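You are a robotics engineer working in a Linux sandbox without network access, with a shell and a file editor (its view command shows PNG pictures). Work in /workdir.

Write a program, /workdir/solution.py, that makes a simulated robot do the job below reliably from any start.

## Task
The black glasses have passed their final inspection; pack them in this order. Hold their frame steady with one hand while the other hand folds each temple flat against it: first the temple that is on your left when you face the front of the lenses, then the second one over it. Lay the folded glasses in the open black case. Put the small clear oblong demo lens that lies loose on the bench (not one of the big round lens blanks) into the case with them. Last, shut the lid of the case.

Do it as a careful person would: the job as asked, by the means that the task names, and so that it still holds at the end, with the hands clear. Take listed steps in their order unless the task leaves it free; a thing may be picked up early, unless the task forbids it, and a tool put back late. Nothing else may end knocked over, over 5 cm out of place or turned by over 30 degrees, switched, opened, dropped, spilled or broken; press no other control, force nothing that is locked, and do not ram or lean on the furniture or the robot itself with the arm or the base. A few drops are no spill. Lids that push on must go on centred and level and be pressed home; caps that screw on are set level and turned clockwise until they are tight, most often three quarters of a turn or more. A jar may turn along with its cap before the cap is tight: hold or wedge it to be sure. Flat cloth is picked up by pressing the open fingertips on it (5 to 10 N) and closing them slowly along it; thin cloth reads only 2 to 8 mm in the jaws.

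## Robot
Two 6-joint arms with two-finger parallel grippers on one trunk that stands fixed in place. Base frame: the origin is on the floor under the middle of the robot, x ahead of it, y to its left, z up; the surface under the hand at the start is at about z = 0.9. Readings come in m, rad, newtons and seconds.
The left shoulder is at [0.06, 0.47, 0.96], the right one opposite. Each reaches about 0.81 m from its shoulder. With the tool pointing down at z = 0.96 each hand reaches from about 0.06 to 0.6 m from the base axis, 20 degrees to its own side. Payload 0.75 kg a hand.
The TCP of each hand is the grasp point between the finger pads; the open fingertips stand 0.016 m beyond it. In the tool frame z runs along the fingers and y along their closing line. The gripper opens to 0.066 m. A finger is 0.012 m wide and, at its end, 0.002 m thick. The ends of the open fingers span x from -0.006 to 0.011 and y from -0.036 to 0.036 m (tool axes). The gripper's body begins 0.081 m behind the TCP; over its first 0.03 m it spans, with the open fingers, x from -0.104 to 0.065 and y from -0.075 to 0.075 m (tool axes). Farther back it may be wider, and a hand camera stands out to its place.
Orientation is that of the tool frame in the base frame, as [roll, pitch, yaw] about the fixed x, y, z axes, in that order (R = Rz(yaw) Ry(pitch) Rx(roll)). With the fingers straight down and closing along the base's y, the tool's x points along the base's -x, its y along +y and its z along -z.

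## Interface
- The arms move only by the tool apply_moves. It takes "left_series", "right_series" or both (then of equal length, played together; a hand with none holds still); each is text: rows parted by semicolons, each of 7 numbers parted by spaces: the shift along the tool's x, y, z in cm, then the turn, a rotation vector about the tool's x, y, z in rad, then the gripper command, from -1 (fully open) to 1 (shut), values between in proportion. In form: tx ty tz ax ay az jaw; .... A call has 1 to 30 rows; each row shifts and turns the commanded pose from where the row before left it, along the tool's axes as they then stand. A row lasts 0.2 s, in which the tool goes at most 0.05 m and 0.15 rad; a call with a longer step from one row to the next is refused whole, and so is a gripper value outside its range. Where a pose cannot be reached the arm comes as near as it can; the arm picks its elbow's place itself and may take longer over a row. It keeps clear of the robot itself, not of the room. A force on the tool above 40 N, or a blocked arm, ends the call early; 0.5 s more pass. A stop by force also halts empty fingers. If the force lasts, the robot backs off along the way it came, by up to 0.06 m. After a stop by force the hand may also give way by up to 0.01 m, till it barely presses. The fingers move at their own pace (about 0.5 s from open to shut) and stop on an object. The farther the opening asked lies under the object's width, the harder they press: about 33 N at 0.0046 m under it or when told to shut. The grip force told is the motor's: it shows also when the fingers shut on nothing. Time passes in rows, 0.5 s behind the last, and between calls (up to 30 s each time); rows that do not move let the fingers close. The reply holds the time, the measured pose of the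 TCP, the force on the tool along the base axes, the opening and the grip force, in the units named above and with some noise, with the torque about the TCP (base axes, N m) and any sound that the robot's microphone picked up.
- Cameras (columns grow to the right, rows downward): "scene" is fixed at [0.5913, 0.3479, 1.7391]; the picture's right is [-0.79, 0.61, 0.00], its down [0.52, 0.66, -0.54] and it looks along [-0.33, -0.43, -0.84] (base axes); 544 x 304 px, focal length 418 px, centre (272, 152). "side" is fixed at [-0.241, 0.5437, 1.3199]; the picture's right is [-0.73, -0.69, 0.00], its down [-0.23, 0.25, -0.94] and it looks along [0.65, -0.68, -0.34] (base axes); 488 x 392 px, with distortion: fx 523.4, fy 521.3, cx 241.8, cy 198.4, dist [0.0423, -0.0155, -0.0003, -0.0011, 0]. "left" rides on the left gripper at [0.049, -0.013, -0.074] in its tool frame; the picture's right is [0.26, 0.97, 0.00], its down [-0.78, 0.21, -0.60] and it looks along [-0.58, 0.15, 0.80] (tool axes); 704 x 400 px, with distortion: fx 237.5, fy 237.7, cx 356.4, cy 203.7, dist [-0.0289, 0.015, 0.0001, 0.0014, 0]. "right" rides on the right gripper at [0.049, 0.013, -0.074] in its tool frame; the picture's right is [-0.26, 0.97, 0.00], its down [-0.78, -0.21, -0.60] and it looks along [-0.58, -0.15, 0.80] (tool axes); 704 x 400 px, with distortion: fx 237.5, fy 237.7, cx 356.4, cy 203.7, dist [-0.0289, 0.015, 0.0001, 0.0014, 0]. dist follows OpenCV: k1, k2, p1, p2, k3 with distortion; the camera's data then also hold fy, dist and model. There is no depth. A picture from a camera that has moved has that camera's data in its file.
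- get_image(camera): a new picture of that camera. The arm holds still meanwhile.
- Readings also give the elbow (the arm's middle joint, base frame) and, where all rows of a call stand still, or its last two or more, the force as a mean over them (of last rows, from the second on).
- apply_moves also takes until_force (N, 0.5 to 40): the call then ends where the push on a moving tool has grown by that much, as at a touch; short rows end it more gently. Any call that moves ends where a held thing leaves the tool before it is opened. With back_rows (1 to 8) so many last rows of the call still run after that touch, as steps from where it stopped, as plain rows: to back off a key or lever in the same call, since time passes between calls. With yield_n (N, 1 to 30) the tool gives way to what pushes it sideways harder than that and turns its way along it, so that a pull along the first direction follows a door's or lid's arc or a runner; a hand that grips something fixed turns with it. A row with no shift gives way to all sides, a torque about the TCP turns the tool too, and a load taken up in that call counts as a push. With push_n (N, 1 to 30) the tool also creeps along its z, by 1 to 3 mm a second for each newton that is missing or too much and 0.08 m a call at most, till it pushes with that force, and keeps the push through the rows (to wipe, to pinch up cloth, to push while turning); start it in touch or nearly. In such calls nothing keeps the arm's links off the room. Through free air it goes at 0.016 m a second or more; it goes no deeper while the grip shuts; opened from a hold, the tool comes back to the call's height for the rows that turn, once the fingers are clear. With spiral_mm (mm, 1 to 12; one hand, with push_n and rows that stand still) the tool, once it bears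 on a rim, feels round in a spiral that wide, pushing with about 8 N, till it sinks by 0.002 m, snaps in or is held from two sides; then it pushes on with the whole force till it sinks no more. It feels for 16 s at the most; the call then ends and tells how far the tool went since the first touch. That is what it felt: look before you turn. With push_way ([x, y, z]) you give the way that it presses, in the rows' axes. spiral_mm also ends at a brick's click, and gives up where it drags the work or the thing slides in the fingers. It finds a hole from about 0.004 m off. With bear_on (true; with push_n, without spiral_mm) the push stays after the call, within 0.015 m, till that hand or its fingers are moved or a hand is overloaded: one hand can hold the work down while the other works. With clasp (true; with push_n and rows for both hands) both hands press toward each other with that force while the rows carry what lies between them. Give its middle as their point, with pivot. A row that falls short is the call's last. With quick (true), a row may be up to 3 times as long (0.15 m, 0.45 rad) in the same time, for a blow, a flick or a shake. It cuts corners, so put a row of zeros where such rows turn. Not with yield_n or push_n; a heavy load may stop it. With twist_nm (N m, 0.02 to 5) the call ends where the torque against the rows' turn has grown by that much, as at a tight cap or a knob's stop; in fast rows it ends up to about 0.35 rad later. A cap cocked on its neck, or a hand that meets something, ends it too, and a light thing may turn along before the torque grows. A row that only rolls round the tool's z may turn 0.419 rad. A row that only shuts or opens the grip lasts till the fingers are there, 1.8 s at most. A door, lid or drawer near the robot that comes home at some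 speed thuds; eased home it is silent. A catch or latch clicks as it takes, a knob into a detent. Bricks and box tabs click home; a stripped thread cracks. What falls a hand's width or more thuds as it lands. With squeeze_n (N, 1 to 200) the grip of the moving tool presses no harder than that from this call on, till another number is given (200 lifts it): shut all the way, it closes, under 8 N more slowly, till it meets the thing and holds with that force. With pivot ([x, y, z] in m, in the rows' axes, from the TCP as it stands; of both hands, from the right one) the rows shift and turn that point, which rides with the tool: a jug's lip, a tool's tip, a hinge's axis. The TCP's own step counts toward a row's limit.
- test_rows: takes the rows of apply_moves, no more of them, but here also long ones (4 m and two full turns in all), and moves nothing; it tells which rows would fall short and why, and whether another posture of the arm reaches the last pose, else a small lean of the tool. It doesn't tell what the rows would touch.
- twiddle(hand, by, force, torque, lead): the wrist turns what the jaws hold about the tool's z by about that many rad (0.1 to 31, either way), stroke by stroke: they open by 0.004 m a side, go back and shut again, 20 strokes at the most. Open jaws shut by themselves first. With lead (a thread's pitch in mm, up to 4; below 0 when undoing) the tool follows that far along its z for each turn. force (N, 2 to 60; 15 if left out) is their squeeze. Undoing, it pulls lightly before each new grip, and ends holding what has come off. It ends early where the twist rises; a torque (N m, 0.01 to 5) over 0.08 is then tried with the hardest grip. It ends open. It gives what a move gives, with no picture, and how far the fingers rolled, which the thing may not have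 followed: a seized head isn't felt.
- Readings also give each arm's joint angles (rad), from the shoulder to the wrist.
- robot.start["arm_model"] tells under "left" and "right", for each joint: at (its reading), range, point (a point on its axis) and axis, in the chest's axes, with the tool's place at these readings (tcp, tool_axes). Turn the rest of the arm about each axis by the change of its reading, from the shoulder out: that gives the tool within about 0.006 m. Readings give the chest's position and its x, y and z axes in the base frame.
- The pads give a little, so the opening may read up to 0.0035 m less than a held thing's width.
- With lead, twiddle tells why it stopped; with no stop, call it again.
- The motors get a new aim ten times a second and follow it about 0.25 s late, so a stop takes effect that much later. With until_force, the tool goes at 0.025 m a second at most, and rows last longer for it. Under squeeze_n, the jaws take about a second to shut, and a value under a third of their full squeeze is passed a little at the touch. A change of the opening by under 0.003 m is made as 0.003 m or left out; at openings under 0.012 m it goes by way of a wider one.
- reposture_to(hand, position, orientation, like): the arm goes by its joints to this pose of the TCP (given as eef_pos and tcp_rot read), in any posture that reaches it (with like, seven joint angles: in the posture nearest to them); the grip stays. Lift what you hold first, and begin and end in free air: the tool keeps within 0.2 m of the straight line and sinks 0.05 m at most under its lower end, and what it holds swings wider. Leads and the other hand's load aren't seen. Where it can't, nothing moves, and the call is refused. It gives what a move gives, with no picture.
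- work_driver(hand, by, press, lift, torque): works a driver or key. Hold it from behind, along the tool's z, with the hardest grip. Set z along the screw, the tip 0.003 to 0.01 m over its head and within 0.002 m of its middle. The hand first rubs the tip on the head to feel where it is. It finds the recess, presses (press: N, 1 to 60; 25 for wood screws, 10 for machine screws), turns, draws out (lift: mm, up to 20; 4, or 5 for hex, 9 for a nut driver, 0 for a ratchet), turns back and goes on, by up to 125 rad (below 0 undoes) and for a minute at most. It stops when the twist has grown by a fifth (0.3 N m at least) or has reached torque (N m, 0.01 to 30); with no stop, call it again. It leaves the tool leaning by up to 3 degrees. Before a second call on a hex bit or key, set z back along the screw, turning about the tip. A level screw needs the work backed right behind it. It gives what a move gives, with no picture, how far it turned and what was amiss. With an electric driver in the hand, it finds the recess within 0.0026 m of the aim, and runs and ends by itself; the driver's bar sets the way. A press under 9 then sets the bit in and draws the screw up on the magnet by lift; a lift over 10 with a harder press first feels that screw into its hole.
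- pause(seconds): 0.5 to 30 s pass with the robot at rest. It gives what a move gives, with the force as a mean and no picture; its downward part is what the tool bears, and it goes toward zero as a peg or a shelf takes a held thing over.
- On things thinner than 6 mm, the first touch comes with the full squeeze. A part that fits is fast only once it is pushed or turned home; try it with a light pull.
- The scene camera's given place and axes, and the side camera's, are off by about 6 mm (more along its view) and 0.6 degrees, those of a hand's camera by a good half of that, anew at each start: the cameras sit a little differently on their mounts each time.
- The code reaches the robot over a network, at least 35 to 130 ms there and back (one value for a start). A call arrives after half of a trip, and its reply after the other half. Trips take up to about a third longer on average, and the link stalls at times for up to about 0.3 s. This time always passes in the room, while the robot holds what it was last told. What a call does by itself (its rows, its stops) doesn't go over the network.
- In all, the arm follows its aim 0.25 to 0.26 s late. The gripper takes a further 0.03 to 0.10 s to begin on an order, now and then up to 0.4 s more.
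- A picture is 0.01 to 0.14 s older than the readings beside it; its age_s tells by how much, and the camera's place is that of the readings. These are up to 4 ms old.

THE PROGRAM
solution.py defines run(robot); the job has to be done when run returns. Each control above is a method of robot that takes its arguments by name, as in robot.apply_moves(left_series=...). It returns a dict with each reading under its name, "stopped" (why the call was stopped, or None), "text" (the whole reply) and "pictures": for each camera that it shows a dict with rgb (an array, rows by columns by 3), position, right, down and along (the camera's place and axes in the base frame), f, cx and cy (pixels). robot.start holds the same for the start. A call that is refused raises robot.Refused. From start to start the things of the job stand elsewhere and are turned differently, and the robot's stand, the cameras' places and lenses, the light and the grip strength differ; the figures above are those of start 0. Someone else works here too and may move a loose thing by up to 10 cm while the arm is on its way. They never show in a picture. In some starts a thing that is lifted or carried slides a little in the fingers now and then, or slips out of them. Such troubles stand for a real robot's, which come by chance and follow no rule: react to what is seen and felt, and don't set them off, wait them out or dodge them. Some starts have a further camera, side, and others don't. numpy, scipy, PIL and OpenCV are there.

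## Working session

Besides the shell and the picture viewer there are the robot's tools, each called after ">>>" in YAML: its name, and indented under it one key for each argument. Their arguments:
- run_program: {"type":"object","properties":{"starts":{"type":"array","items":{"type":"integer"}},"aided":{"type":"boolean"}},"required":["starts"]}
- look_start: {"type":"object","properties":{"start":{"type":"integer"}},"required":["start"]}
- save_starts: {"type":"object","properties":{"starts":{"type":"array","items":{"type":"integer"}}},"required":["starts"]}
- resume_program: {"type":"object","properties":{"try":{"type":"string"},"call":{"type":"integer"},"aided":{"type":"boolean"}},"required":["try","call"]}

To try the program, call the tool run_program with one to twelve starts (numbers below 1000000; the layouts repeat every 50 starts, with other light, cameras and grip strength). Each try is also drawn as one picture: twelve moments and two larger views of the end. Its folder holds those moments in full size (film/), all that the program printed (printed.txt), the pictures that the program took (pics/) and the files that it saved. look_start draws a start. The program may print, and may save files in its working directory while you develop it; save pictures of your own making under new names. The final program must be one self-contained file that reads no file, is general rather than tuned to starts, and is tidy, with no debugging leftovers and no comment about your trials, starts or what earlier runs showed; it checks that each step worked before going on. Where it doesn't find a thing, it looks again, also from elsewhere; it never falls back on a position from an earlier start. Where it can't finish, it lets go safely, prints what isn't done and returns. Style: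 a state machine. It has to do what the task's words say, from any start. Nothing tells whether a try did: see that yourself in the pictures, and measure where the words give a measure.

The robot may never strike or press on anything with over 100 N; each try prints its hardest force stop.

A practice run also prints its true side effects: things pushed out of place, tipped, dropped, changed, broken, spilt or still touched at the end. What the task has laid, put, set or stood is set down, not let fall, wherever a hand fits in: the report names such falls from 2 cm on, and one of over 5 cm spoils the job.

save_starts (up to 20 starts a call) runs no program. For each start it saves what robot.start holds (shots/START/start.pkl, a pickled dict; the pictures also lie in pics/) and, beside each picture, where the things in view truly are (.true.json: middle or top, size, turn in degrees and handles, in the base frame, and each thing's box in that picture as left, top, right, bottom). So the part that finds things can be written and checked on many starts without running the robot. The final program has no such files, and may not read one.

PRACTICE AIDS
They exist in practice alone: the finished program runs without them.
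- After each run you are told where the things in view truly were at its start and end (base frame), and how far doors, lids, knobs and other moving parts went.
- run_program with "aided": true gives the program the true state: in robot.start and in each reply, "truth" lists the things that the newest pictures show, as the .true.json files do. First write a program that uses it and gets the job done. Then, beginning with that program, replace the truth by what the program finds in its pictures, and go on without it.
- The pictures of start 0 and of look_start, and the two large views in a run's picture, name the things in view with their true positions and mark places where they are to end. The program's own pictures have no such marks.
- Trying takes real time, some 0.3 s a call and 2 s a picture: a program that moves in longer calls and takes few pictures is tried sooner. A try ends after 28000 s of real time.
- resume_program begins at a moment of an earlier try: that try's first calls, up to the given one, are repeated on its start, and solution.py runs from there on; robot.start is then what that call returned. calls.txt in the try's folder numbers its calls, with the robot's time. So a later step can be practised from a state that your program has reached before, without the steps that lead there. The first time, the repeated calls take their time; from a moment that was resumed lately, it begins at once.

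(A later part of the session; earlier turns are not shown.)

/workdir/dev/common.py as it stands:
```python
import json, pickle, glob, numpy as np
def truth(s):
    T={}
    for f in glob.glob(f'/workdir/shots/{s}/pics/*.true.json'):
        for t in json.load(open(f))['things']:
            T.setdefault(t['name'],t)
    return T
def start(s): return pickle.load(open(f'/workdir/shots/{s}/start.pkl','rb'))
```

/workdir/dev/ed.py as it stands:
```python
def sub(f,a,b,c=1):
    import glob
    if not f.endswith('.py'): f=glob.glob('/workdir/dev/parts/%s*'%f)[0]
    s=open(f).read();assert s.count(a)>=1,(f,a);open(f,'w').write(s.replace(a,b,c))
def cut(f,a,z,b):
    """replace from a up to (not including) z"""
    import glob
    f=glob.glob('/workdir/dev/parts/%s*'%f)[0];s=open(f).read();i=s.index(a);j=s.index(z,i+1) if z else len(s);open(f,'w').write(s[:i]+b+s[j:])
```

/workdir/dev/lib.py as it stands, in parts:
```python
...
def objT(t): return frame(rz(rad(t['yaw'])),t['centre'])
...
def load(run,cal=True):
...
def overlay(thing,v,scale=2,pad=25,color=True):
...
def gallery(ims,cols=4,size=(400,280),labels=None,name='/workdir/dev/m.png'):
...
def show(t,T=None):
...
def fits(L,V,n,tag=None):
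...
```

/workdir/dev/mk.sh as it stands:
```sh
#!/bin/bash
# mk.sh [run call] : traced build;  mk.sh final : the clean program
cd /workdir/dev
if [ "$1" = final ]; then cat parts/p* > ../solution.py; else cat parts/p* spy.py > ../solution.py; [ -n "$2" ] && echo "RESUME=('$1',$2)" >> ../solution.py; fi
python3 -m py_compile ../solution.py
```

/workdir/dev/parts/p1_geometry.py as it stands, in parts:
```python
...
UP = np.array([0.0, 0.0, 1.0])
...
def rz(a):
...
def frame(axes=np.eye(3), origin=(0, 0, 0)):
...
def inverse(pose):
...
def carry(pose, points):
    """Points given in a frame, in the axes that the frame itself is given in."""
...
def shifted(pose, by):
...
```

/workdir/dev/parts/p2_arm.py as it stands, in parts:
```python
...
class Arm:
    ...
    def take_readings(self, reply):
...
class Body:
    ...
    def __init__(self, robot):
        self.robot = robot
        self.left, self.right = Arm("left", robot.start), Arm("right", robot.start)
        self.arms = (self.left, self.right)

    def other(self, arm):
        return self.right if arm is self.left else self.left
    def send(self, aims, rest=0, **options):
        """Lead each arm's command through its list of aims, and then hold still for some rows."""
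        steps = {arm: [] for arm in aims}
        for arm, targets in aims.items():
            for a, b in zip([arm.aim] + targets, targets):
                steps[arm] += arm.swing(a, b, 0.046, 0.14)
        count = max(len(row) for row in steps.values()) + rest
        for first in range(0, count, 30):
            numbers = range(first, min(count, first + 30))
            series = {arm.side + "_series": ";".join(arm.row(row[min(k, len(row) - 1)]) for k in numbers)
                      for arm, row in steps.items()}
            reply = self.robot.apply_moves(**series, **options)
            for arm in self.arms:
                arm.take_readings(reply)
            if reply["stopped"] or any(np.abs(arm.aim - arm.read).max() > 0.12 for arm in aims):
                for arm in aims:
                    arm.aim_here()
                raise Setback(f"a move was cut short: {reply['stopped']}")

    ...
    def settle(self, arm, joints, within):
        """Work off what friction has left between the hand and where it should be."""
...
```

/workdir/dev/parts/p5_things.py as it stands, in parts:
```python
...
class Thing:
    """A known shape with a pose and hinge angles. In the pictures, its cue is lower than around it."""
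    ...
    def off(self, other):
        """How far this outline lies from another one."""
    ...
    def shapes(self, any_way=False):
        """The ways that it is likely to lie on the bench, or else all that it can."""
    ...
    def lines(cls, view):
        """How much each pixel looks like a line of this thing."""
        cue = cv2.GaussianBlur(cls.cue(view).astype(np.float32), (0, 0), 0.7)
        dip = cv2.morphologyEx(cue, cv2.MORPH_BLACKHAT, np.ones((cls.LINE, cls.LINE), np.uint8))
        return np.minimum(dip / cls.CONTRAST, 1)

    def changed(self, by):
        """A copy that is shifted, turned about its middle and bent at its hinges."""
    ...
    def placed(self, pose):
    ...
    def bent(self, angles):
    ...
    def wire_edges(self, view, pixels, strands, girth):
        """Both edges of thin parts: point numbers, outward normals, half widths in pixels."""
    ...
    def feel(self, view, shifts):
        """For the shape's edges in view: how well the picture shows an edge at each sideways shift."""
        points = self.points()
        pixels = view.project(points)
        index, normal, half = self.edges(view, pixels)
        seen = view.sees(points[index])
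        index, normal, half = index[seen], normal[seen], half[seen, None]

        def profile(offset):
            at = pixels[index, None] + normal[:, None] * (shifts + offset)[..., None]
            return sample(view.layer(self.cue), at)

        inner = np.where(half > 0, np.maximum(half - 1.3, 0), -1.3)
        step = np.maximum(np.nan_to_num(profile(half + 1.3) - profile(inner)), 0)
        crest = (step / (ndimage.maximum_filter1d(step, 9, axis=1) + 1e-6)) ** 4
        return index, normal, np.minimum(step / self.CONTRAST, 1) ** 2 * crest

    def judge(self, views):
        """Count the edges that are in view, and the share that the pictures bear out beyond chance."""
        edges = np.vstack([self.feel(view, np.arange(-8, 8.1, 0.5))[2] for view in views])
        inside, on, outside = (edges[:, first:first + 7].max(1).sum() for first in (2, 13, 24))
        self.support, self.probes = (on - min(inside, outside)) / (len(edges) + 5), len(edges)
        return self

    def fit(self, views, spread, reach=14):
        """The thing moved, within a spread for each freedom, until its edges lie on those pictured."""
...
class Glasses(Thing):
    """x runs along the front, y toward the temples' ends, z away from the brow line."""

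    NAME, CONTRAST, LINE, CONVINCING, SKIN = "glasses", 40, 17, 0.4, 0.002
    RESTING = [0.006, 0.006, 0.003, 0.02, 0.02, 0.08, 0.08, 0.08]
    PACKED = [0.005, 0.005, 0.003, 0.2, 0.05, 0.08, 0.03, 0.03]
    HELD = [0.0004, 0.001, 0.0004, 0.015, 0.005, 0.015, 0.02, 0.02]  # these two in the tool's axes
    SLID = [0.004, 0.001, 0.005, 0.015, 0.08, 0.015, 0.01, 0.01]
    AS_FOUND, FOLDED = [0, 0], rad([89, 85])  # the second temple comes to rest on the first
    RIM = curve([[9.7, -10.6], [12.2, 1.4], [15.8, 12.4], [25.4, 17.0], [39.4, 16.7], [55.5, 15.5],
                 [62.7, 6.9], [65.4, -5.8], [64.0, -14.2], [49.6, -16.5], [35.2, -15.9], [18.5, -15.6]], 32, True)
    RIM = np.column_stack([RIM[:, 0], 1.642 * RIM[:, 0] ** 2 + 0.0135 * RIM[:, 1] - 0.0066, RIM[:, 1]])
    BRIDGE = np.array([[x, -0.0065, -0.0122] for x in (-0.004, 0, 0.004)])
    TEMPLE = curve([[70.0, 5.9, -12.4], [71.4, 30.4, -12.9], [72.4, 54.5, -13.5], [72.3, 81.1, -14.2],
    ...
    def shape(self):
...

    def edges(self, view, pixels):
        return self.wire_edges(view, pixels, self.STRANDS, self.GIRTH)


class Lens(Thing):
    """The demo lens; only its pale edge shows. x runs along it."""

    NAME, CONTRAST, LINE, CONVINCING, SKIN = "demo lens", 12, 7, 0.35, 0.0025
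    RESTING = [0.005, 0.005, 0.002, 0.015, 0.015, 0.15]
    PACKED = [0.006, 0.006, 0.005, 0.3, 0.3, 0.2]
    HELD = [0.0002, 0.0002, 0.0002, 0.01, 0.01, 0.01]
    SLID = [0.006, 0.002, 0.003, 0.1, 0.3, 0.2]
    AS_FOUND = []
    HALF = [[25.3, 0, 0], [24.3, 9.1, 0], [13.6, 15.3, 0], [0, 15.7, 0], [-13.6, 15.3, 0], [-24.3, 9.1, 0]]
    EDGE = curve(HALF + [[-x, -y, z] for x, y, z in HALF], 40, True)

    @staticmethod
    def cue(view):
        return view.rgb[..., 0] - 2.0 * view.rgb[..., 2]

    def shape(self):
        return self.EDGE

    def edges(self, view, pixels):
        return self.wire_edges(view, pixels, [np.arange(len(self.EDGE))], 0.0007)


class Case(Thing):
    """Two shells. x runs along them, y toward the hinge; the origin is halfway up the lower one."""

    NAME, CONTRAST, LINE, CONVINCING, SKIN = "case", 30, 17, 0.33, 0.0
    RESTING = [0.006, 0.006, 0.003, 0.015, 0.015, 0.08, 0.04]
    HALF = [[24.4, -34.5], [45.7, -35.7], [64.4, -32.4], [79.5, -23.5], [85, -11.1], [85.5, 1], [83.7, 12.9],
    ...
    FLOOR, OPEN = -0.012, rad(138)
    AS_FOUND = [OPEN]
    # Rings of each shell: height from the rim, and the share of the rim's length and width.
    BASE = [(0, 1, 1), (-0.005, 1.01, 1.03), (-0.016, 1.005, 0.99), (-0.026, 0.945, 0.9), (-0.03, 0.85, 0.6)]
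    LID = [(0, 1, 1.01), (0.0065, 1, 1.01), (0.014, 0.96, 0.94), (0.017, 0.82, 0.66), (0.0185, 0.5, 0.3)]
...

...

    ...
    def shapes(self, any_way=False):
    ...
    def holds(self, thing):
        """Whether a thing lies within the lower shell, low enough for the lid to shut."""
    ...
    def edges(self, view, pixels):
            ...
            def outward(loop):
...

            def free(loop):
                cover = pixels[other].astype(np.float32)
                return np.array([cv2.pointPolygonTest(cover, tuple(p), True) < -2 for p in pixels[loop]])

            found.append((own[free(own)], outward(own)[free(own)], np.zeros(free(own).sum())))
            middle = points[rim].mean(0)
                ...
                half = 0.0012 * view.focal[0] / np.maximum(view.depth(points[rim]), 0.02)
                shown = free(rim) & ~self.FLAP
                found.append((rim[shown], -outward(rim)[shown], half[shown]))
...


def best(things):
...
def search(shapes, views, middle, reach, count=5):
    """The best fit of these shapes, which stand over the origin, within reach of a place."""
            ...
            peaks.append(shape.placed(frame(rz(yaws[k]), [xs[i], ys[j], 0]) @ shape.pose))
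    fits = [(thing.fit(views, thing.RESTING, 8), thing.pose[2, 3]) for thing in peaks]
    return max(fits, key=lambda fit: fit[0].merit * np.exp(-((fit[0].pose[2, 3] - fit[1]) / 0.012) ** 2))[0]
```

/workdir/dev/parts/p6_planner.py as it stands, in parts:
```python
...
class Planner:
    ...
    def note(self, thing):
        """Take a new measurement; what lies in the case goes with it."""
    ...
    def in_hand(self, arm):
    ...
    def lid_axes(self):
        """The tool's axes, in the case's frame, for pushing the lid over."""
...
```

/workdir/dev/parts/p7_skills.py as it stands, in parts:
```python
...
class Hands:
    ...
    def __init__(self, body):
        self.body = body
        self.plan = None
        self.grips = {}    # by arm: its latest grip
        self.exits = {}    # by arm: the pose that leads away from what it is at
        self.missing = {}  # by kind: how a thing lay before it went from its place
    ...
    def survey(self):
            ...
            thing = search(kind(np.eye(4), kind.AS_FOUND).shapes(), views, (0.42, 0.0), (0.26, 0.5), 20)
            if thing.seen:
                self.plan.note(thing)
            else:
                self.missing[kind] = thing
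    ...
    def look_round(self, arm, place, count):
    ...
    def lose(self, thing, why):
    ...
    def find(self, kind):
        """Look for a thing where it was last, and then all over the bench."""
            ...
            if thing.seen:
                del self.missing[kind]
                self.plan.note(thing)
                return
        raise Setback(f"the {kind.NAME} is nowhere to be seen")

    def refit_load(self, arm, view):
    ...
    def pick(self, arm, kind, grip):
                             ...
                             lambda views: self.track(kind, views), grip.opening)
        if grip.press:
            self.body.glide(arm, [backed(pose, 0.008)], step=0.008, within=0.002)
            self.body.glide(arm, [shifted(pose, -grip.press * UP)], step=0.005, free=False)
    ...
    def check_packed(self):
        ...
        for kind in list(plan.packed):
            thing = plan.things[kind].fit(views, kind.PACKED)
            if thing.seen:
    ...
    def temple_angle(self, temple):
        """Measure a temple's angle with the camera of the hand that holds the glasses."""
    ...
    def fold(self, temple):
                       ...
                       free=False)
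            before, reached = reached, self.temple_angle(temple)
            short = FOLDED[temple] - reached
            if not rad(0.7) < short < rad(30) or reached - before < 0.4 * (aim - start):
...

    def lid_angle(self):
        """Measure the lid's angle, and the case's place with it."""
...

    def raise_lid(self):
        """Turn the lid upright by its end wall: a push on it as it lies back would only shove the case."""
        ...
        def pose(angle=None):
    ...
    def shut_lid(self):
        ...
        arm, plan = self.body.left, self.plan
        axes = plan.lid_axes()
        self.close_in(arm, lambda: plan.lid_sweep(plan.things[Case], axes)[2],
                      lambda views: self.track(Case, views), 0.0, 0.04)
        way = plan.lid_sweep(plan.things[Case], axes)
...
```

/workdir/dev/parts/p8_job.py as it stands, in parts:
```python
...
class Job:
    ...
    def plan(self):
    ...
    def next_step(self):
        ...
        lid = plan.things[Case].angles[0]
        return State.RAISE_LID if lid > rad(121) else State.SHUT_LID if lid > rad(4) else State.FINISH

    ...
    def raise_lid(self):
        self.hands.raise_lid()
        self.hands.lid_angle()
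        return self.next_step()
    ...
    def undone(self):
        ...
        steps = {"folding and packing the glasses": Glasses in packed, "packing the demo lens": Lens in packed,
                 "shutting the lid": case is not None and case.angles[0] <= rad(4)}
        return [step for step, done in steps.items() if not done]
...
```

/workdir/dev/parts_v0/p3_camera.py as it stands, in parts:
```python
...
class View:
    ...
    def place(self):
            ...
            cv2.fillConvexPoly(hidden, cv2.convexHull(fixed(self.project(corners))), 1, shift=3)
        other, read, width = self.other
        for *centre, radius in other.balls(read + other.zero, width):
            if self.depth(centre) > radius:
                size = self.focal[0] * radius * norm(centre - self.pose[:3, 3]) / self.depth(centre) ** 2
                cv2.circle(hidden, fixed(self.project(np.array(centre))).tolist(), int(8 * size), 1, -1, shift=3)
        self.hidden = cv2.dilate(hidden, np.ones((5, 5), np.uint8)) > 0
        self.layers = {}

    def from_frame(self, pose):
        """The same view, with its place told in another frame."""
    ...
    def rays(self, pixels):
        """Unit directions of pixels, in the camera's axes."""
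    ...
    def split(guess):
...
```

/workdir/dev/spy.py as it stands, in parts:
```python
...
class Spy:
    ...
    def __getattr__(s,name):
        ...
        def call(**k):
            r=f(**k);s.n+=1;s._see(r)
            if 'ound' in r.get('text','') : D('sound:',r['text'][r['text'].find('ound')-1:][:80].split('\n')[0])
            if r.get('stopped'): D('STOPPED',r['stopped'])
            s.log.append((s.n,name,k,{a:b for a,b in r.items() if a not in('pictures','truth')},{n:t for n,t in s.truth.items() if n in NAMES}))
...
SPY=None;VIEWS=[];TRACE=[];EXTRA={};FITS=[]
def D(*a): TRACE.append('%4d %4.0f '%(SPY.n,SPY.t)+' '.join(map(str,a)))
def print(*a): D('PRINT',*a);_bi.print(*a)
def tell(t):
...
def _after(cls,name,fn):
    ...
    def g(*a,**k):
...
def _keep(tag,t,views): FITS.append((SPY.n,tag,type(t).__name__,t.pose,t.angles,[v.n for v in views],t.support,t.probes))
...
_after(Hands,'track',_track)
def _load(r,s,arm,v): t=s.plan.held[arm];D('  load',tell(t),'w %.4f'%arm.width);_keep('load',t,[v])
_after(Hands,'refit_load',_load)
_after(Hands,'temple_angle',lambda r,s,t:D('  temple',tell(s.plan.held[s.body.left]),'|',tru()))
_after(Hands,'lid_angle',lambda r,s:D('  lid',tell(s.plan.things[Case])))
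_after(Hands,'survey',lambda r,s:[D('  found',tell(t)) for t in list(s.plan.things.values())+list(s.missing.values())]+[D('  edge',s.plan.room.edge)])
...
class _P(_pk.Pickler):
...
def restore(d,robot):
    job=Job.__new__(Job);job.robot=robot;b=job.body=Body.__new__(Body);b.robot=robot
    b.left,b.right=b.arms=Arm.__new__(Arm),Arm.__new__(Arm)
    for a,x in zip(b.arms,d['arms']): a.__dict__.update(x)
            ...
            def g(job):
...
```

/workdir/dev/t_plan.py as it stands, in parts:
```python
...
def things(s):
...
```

View /workdir/dev/m.png

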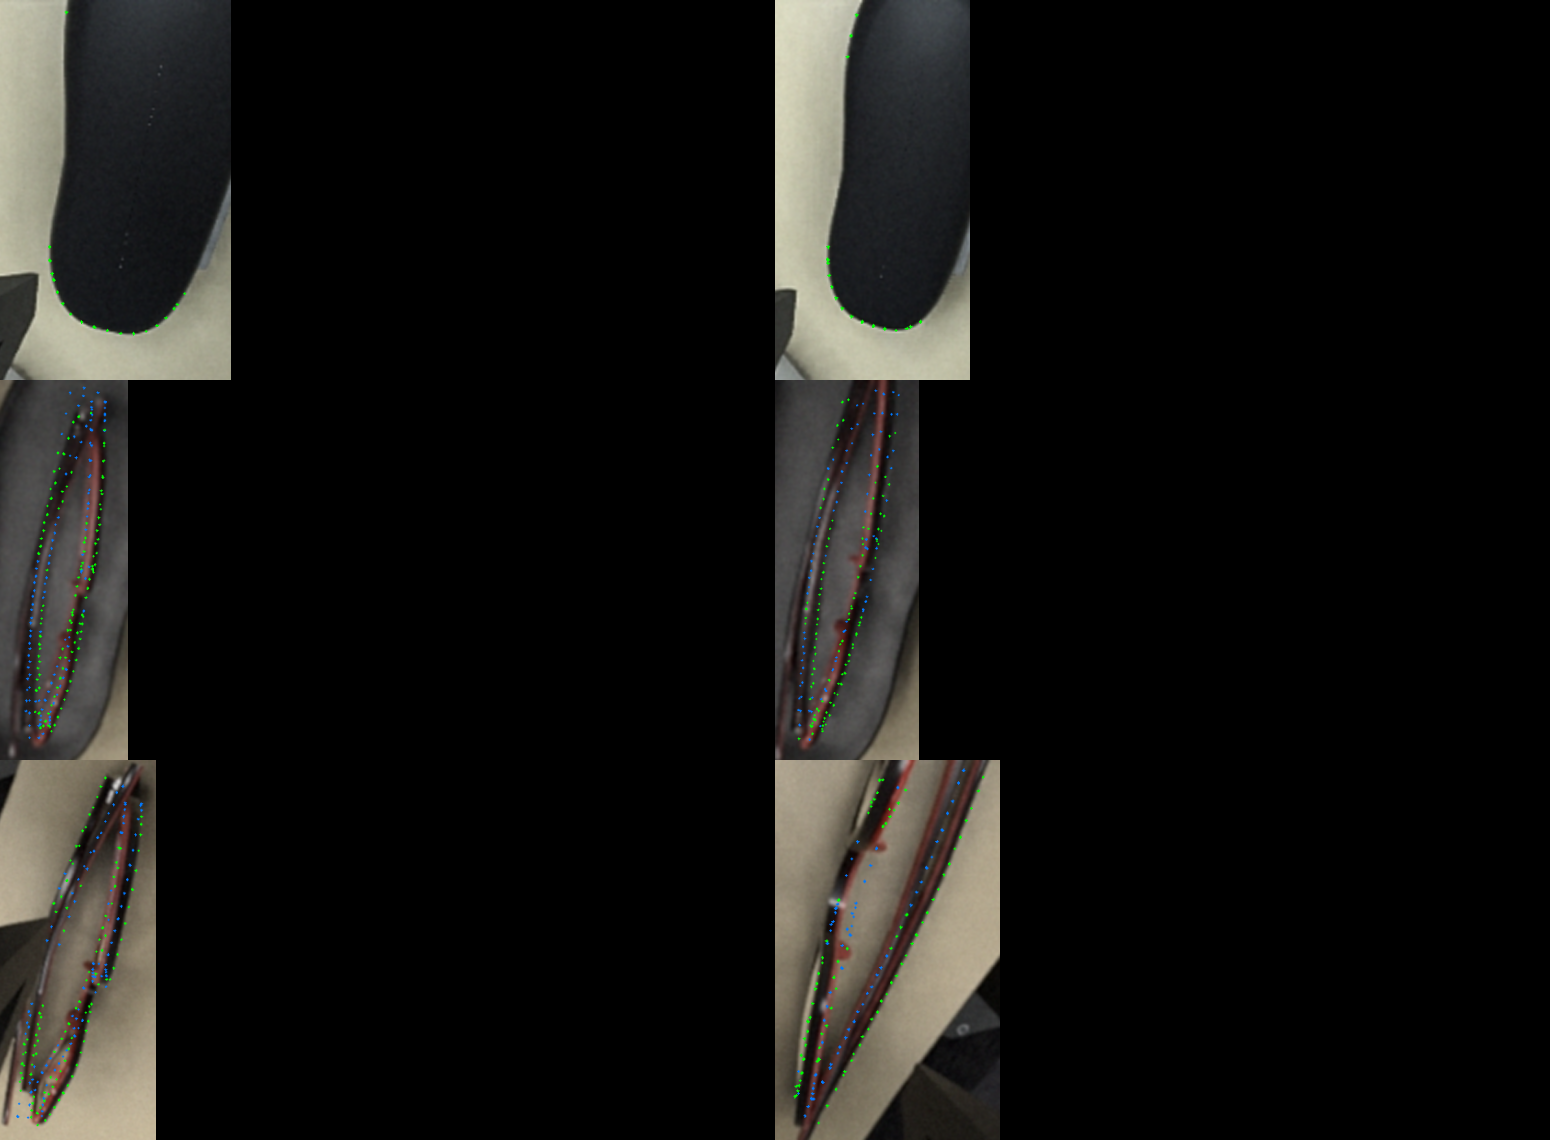

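```bash
cd /workdir/dev; python3 - <<'E'
from lib import *
L,b,V=load('016_start1')
print([(v.n,round(v.hidden.mean(),2)) for v in V if v.hidden.mean()>.55])
T=truth(1)['demo lens'];x=Lens(objT(T)).fit(V[:16],Lens.RESTING);print(show(x,objT(T)),[(v.arm.side[0],round(float(y.support),2),y.probes,round(norm(v.pose[:3,3]-x.pose[:3,3]),2)) for v in V[:16] for y in[x.placed(x.pose).judge([v])] if y.probes])
E
python3 - <<'E'
from ed import *
cut('p3','        other, read, width = self.other','        self.hidden = cv2.dilate','''        other, read, width = self.other
        balls = other.balls(read + other.zero, width)
        centres = carry(inverse(self.pose), balls[:, :3])
        coarse = np.mgrid[2:hidden.shape[0]:4, 2:hidden.shape[1]:4][::-1]
        nearest = self.rays(coarse.reshape(2, -1).T) @ centres.T
        struck = ((nearest > 0) & ((centres ** 2).sum(1) - nearest ** 2 < balls[:, 3] ** 2)).any(1)
        hidden |= cv2.resize(struck.reshape(coarse.shape[1:]).astype(np.uint8), hidden.shape[::-1])
''')
sub('p5','''    def edges(self, view, pixels):
        return self.wire_edges(view, pixels, self.STRANDS, self.GIRTH)
''','''    def edges(self, view, pixels):
        """The edges of the wires, where they do not run into one another."""
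        index, normal, half = self.wire_edges(view, pixels, self.STRANDS, self.GIRTH)
        beside = pixels[index] + normal * (half[:, None] + 2)
        first, run = pixels[self.LINKS], pixels[self.LINKS + 1] - pixels[self.LINKS]
        along = np.clip(((beside[:, None] - first) * run).sum(2) / ((run ** 2).sum(1) + 1e-9), 0, 1)
        free = (norm(beside[:, None] - first - along[..., None] * run, axis=2) > half[self.LINKS] + 0.5).all(1)
        return index[free], normal[free], half[free]
''')
sub('p5','''    GIRTH =''','''    LINKS = np.concatenate([strand[:-1] for strand in STRANDS])
    GIRTH =''')
sub('p5','''    RESTING = [0.006, 0.006, 0.003, 0.02, 0.02, 0.08, 0.08, 0.08]
    PACKED = [0.005, 0.005, 0.003, 0.2, 0.05, 0.08, 0.03, 0.03]''','''    RESTING = [0.006, 0.006, 0.003, 0.02, 0.02, 0.08, 0.01, 0.01]
    PACKED = [0.005, 0.005, 0.003, 0.06, 0.06, 0.08, 0.003, 0.003]''')
sub('p5','''            def free(loop):
                cover = pixels[other].astype(np.float32)
                return np.array([cv2.pointPolygonTest(cover, tuple(p), True) < -2 for p in pixels[loop]])

            found.append((own[free(own)], outward(own)[free(own)], np.zeros(free(own).sum())))''','''            def beyond(loop):
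                cover = pixels[other].astype(np.float32)
                return np.array([-cv2.pointPolygonTest(cover, tuple(p), True) for p in pixels[loop]])

            shown = beyond(own) > 0
            found.append((own[shown], outward(own)[shown], np.zeros(shown.sum())))''')
sub('p5','shown = free(rim) & ~self.FLAP','shown = (beyond(rim) > 2) & ~self.FLAP')
E
cat > t_pack.py <<'E'
from lib import *
import time
def gl(T): return Glasses(objT(T['glasses']),rad([T['left temple']['now'],T['right temple']['now']]))
for run,NS in(('016_start0',[(83,85),(132,134)]),('016_start1',[(147,149),(207,209),(179,),(182,186),(157,159,161),(217,219,221),tuple(range(25))])):
    L,b,V=load(run)
    for ns in NS:
        W=[v for v in V if v.n in ns];g=gl(W[-1].truth);t=time.time();f=g.fit(W,Glasses.PACKED,20);t=time.time()-t;r=g.placed(g.pose@frame(rz(np.pi),[0,.008,0])).fit(W,Glasses.PACKED,20)
        print(ns[:3],show(f,g.pose),'| flipped %.2f %d'%(r.support,r.probes),'%.2fs'%t)
E
python3 t_pack.py
```

```text
[(9, np.float64(0.98)), (11, np.float64(1.0)), (12, np.float64(1.0)), (36, np.float64(0.99)), (40, np.float64(1.0)), (94, np.float64(0.6)), (96, np.float64(0.62)), (98, np.float64(0.62)), (100, np.float64(0.56)), (101, np.float64(0.56)), (102, np.float64(0.56)), (110, np.float64(0.67)), (120, np.float64(0.62)), (122, np.float64(0.6)), (124, np.float64(0.61)), (126, np.float64(0.62)), (134, np.float64(1.0)), (140, np.float64(1.0)), (153, np.float64(0.75)), (155, np.float64(1.0)), (157, np.float64(0.72)), (163, np.float64(1.0)), (211, np.float64(1.0)), (219, np.float64(1.0)), (221, np.float64(1.0)), (227, np.float64(1.0)), (236, np.float64(0.64)), (307, np.float64(1.0)), (342, np.float64(1.0)), (356, np.float64(1.0)), (387, np.float64(1.0)), (422, np.float64(1.0)), (428, np.float64(0.67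)), (436, np.float64(1.0)), (467, np.float64(1.0)), (497, np.float64(1.0)), (504, np.float64(1.0))]
[1.6 1.7 2.1] rot [ 0.1 -0.1  0.5] ang [] sup 0.51 n 232 [('r', 0.25, 80, np.float64(0.42)), ('l', 0.27, 8, np.float64(0.68)), ('r', 0.2, 16, np.float64(0.3)), ('r', 0.75, 48, np.float64(0.31)), ('r', 0.61, 80, np.float64(0.33))]
(83, 85) [-1.7  8.6  2.8] rot [ 1.2 -0.2  0.9] ang [88.9 85.2] sup 0.76 n 326 | flipped 0.27 270 0.03s
(132, 134) [-2.   7.4  1.2] rot [ 1.3 -1.   1.6] ang [88.9 85.2] sup 0.79 n 324 | flipped 0.24 233 0.02s
(147, 149) [ 1.3 -3.  -1.3] rot [ 3.1 -1.   0.1] ang [89.1 85.2] sup 0.55 n 275 | flipped 0.26 276 0.03s
(207, 209) [ 10.6 -11.8   2.9] rot [-2.1 -5.7 -2.5] ang [88.9 85.3] sup 0.12 n 223 | flipped 0.31 226 0.03s
(179,) [ 1.1 -6.4 -1.5] rot [ 0.7  0.1 -0.7] ang [88.9 85.2] sup 0.58 n 109 | flipped 0.34 112 0.01s
(182, 186) [-2.3 -1.6 -3.6] rot [-4.9 -0.5  0.8] ang [88.9 85.4] sup 0.67 n 197 | flipped 0.28 223 0.02s
(157, 159, 161) [ 1.3 -3.5  1.1] rot [ 1.5 -0.3  0.1] ang [89.  85.5] sup 0.58 n 461 | flipped 0.28 383 0.04s
(217, 219, 221) [ 3.  -1.3 -2.2] rot [-5.   1.1 -0.4] ang [88.8 85.1] sup 0.36 n 436 | flipped 0.33 438 0.04s
(0, 1, 2) [ 1.8 -1.8 -0.2] rot [-0.3 -0.8  0.2] ang [0.5 0.4] sup 0.86 n 1928 | flipped 0.24 1728 0.18s
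```

```bash
cd /workdir/dev; python3 - <<'E'
from lib import *
def gl(T): return Glasses(objT(T['glasses']),rad([T['left temple']['now'],T['right temple']['now']]))
L,b,V=load('016_start1');ims=[]
for ns in((207,209),(217,219,221)):
    W=[v for v in V if v.n in ns];g=gl(W[-1].truth);g=g.placed(shifted(g.pose,[.0025,-.002,.001]))
    for r in(20,12,6): f=g.fit(W,Glasses.PACKED,r);print(r,show(f,g.pose))
    ims+=[overlay(f,v,3,25) for v in W]
gallery(ims,cols=5,size=(310,620))
E
```

```text
20 [  6.8 -10.9  -0.3] rot [  2.8 -11.4  -4.3] ang [88.9 85.3] sup 0.27 n 269
12 [-3.2  2.3  0. ] rot [4.6 6.1 2.9] ang [89.  85.1] sup 0.48 n 226
6 [-3.1  2.4 -0.2] rot [4.6 6.1 2.9] ang [89.  85.1] sup 0.48 n 227
20 [ 0.4  0.6 -2.9] rot [-4.6  0.9 -0.4] ang [88.8 85.1] sup 0.36 n 444
12 [ 0.3  0.4 -1.9] rot [-3.9  0.8 -0.8] ang [88.9 85.2] sup 0.35 n 444
6 [ 0.3  0.4 -2. ] rot [-3.4  0.4 -0.8] ang [88.9 85.2] sup 0.35 n 444
```

View /workdir/dev/m.png

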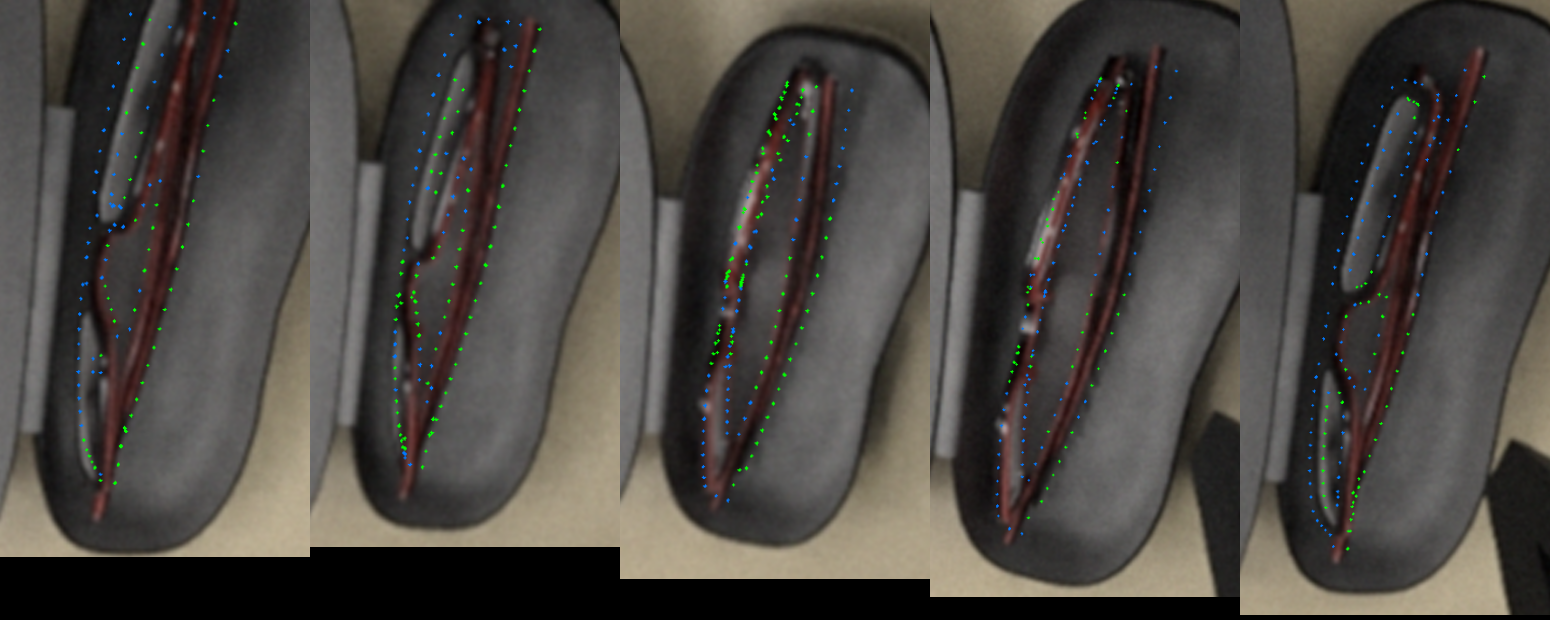

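```bash
cd /workdir/dev; python3 - <<'E'
from ed import *
sub('p5','''        return np.minimum(dip / cls.CONTRAST, 1)
''','''        return cls.strength(dip, cue + dip)

    @classmethod
    def strength(cls, step, around):
        """From 0 to 1: how clear an edge a step in the cue makes; less will do in the shade."""
        return np.minimum(step / np.minimum(cls.CONTRAST, 0.3 * np.abs(around) + 5), 1)
''')
sub('p5','''        step = np.maximum(np.nan_to_num(profile(half + 1.3) - profile(inner)), 0)''','''        around = profile(half + 1.3)
        step = np.maximum(np.nan_to_num(around - profile(inner)), 0)''')
sub('p5','np.minimum(step / self.CONTRAST, 1) ** 2 * crest','self.strength(step, np.nan_to_num(around)) ** 2 * crest')
sub('p5','''    def judge(self''','''    def settle(self, views, spread, tries=8):
        """The best of several fits, begun from poses scattered within the spread."""
        scatter = np.random.default_rng(0).normal(size=(tries, len(spread))) * np.arange(tries)[:, None] / tries
        return best(self.changed(by * spread).fit(views, spread, 10) for by in scatter)

    def judge(self''')
E
sed -i 's/f=g.fit(W,Glasses.PACKED,20)/f=g.settle(W,Glasses.PACKED)/; s/.fit(W,Glasses.PACKED,20)/.settle(W,Glasses.PACKED)/' t_pack.py; python3 t_pack.py; python3 t_survey3.py 014_start0 014_start7 014_start26 006_start8 016_start1
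python3 - <<'E'
from lib import *
L,b,V=load('016_start0');W=[v for v in V if v.n in(132,134)];T=W[-1].truth['demo lens'];x=Lens(shifted(objT(T),[-.003,.005,.006]))
for n in(1,8,20): print(show(x.settle(W,Lens.PACKED,n),objT(T)))
c=fits(L,V,157)[0];W=[v for v in V if 160<v.n<=166]
for a in(0,5,10,20,30,45,60): f=c.bent([rad(a)]).fit(W,[.008,.008,.0015,.008,.008,.08,.04],20);print(a,show(f),round(f.merit))
E
```

```text
(83, 85) [-1.7  8.3  2.1] rot [0.9 0.3 0.6] ang [88.8 85.1] sup 0.82 n 325 | flipped 0.47 227 0.22s
(132, 134) [-1.9  7.3  0.9] rot [ 1.5 -1.   1.6] ang [88.9 85.2] sup 0.82 n 323 | flipped 0.31 258 0.22s
(147, 149) [ 0.5 -2.  -1.9] rot [ 1.2 -5.5  1. ] ang [89.  85.2] sup 0.68 n 293 | flipped 0.39 251 0.17s
(207, 209) [ 1.8 -0.3 -2.6] rot [4.2 5.8 3.1] ang [89.2 85. ] sup 0.62 n 229 | flipped 0.35 270 0.17s
(179,) [ 1.1 -6.1 -2.3] rot [-0.3  0.3 -0.6] ang [88.8 85.2] sup 0.66 n 108 | flipped 0.40 109 0.10s
(182, 186) [-2.4 -1.5 -4.4] rot [-4.7 -0.4  0.7] ang [89.  85.3] sup 0.71 n 194 | flipped 0.36 233 0.17s
(157, 159, 161) [ 1.1 -3.7  1.6] rot [ 1.3 -0.4 -0. ] ang [89.2 85.7] sup 0.72 n 467 | flipped 0.35 380 0.24s
(217, 219, 221) [ 2.9 -1.2 -0.1] rot [-2.2  1.2 -0.3] ang [89.  85.5] sup 0.54 n 441 | flipped 0.38 434 0.26s
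(0, 1, 2) [ 1.9 -1.8 -0.3] rot [-0.3 -0.9  0.3] ang [0.6 0.3] sup 0.86 n 1929 | flipped 0.24 1747 1.26s
[-0.9  5.5  2.3] rot [ 3.   3.9 -0.5] ang [] sup 0.41 n 160
[-1.9  5.7  4. ] rot [ 9.6 -2.3  6.3] ang [] sup 0.44 n 160
[-2.   5.7  4. ] rot [ 9.5 -2.1  6.2] ang [] sup 0.44 n 160
0 [417.6 165.1 917.6] rot [ 0.1  0.1 45.3] ang [-0.1] sup 0.94 n 111 83
5 [417.4 164.9 916.2] rot [ 0.1  0.1 45.4] ang [2.5] sup 0.94 n 109 81
10 [417.2 164.5 914.9] rot [ 0.1  0.1 45.5] ang [5.3] sup 0.94 n 110 81
20 [416.7 162.8 912.3] rot [-0.   0.2 45.9] ang [12.8] sup 0.92 n 111 80
30 [415.  156.7 912.5] rot [-0.2  0.3 47. ] ang [25.7] sup 0.73 n 107 57
45 [416.6 151.2 915. ] rot [-0.1  0.2 46.6] ang [43.8] sup 0.38 n 153 27
60 [417.8 147.9 916.1] rot [ 0.   0.1 45.4] ang [58.4] sup 0.25 n 176 9Traceback (most recent call last):
  File "/workdir/dev/t_survey3.py", line 11, in <module>
    F=peaks(kind(np.eye(4),kind.AS_FOUND).shapes()[0],V);F=[f for f in F if f.probes>30];t=kind(objT(T[n]),kind.AS_FOUND);d=np.array([f.off(t) for f in F]);M=np.array([f.support for f in F])
                                                                       ^
TypeError: 'Case' object is not iterable
```

```bash
cd /workdir/dev; python3 - <<'E'
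from ed import *
sub('p2','''        self.arms = (self.left, self.right)
''','''        self.arms = (self.left, self.right)
        self.clicked = False  # whether a catch has been heard
''')
sub('p2','''            for arm in self.arms:
                arm.take_readings(reply)
''','''            self.clicked |= "heard: click" in reply["text"]
            for arm in self.arms:
                arm.take_readings(reply)
''')
sub('p5','''    AS_FOUND = [OPEN]
''','''    AS_FOUND = [OPEN]
    PUSHED = [0.01, 0.01, 0.0005, 0.005, 0.005, 0.12, 0.06]
''')
cut('p7','    def lid_angle(self):','    def raise_lid','''    def measure_lid(self):
        """Measure the lid's angle, and the case's place with it."""
        case = self.plan.things[Case]
        views = self.look_round(self.body.left, case.pose[:3, 3] + 0.02 * UP, 3)
        seen = best(case.bent([angle]).fit(views, Case.PUSHED, 20) for angle in np.linspace(0, Case.OPEN, 15))
        if not seen.seen:
            self.lose(case, "is not where it was")
        shut = seen.angles[0] < rad(12 if self.body.clicked else 3)
        self.plan.note(seen.bent([0.0]) if shut else seen)

''')
sub('p7','''        axes = plan.lid_axes()
''','''        axes = plan.lid_axes()
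        self.body.clicked = False
''')
sub('p8','self.hands.lid_angle()','self.hands.measure_lid()',2)
sub('p8','lid > rad(4) else','lid > 0 else')
sub('p8','case.angles[0] <= rad(4)','case.angles[0] <= 0')
sub('p7','plan.things[kind].fit(views, kind.PACKED)','plan.things[kind].settle(views, kind.PACKED)')
sub('p7','''            before, reached = reached, self.temple_angle(temple)
''','''            before, reached = reached, self.temple_angle(temple) or aim  # the fingers may hide it
''')
sub('p7','''                del self.missing[kind]
                self.plan.note(thing)
''','''                del self.missing[kind]
                self.plan.note(thing)
                if kind is not Case and Case in self.plan.things and self.plan.things[Case].holds(thing):
                    self.plan.packed.add(kind)
''')
sub('p7','''        if grip.press:
''','''        if not self.tracked:
            self.lose(plan.things[kind], "cannot be made out from close by")
        if grip.press:
''')
sub('p7','''        if thing.seen:
            self.plan.note(thing)
        return self.plan.things[kind]''','''        self.tracked = thing.seen
        if thing.seen:
            self.plan.note(thing)
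        return self.plan.things[kind]''')
sub('p7','''        self.plan = None
''','''        self.plan = None
        self.tracked = False  # whether the latest look bore a thing's place out
''')
sub('spy.py',"_after(Hands,'lid_angle'","_after(Hands,'measure_lid'")
sub('spy.py',"""if 'ound' in r.get('text','') : D('sound:',r['text'][r['text'].find('ound')-1:][:80].split('\\n')[0])""","""if 'heard' in r.get('text','') : D(r['text'][r['text'].find('heard'):][:80].split('\\n')[0])""")
sub('spy.py',"b.robot=robot\n","b.robot=robot;b.clicked=False\n")
sub('spy.py',"def _load(r,s,arm,v): t=s.plan.held[arm];D('  load',tell(t),'w %.4f'%arm.width);_keep('load',t,[v])","""def _load(r,s,arm,v):
    t=s.plan.held[arm];t=t.placed(t.pose).judge([v.from_frame(v.tool)]);_keep('load',t,[v]);T=SPY.truth.get(t.NAME)
    D('  load',tell(t),'w %.4f'%arm.width,'' if not T else 'err %s tilt %s/%.0f'%(((s.plan.in_hand(arm).pose[:3,3]-T['centre'])*1e3).round(),T['tilt'],np.degrees(np.arccos(s.plan.in_hand(arm).pose[2,2]))))""")
E
cat > t_survey3.py <<'E'
from lib import *
import lib
def peaks(shapes,V,n=20):
    out=[];f=Thing.fit
    def g(s,*a): r=f(s,*a);out.append(r);return r
    Thing.fit=g
    try: search(shapes,V,(0.42,0),(.26,.5),n);return out
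    finally: Thing.fit=f
if __name__=='__main__':
  for run in sys.argv[1:]:
    L,b,V=load(run);V=V[:16];T=truth(int(run.split('start')[1])%50);o=[]
    for kind,n in((Case,'glasses case'),(Glasses,'glasses'),(Lens,'demo lens')):
        F=peaks(kind(np.eye(4),kind.AS_FOUND).shapes()[:1],V);t=kind(objT(T[n]),kind.AS_FOUND);d=np.array([f.off(t) for f in F]);M=np.array([f.support*(f.probes>30) for f in F]);R=np.array([f.merit for f in F])
        o.append('%s %s %.2f/%.2f (%.0f/%.0f)'%(n[-4:],np.flatnonzero(d<.015)[:1],M[d<.015].max(initial=-1),M[d>.02].max(),R[d<.015].max(initial=-1),R[d>.02].max()))
    print(run,*o)
E
python3 t_survey3.py 014_start0 014_start7 014_start26 006_start8 016_start1
```

```text
014_start0 case [0] 0.64/0.21 (430/11) sses [0] 0.70/0.34 (632/221) lens [0] 0.72/0.32 (183/101)
014_start7 case [0] 0.76/0.32 (766/130) sses [0] 0.85/0.33 (898/239) lens [0] 0.71/0.24 (182/20)
014_start26 case [0] 0.69/0.31 (781/130) sses [0] 0.80/0.30 (1231/220) lens [0] 0.57/0.33 (268/116)
006_start8 case [0] 0.79/0.34 (507/119) sses [0] 0.87/0.28 (955/157) lens [0] 0.65/0.25 (200/35)
016_start1 case [0] 0.64/0.32 (364/72) sses [0] 0.86/0.35 (1276/320) lens [10] 0.44/0.34 (92/131)
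```

```bash
cd /workdir/dev; python3 - <<'E'
from ed import *
cut('p5','    fits = [(thing.fit(views, thing.RESTING, 8)',None,'''
    def rank(fit):
        thing, height = fit
        resting = np.exp(-((thing.pose[2, 3] - height) / 0.018) ** 2)
        return (thing.support * resting - thing.CONVINCING) * np.sqrt(thing.probes) if thing.probes > 30 else -np.inf

    return max(((thing.fit(views, thing.RESTING, 8), thing.pose[2, 3]) for thing in peaks), key=rank)[0]
''')
sub('p5','"demo lens", 12, 7, 0.35','"demo lens", 12, 7, 0.37')
sub('p5','"case", 30, 17, 0.33','"case", 30, 17, 0.4')
sub('p5','"glasses", 40, 17, 0.4','"glasses", 40, 17, 0.42')
E
./mk.sh
```

```text
(no output)
```

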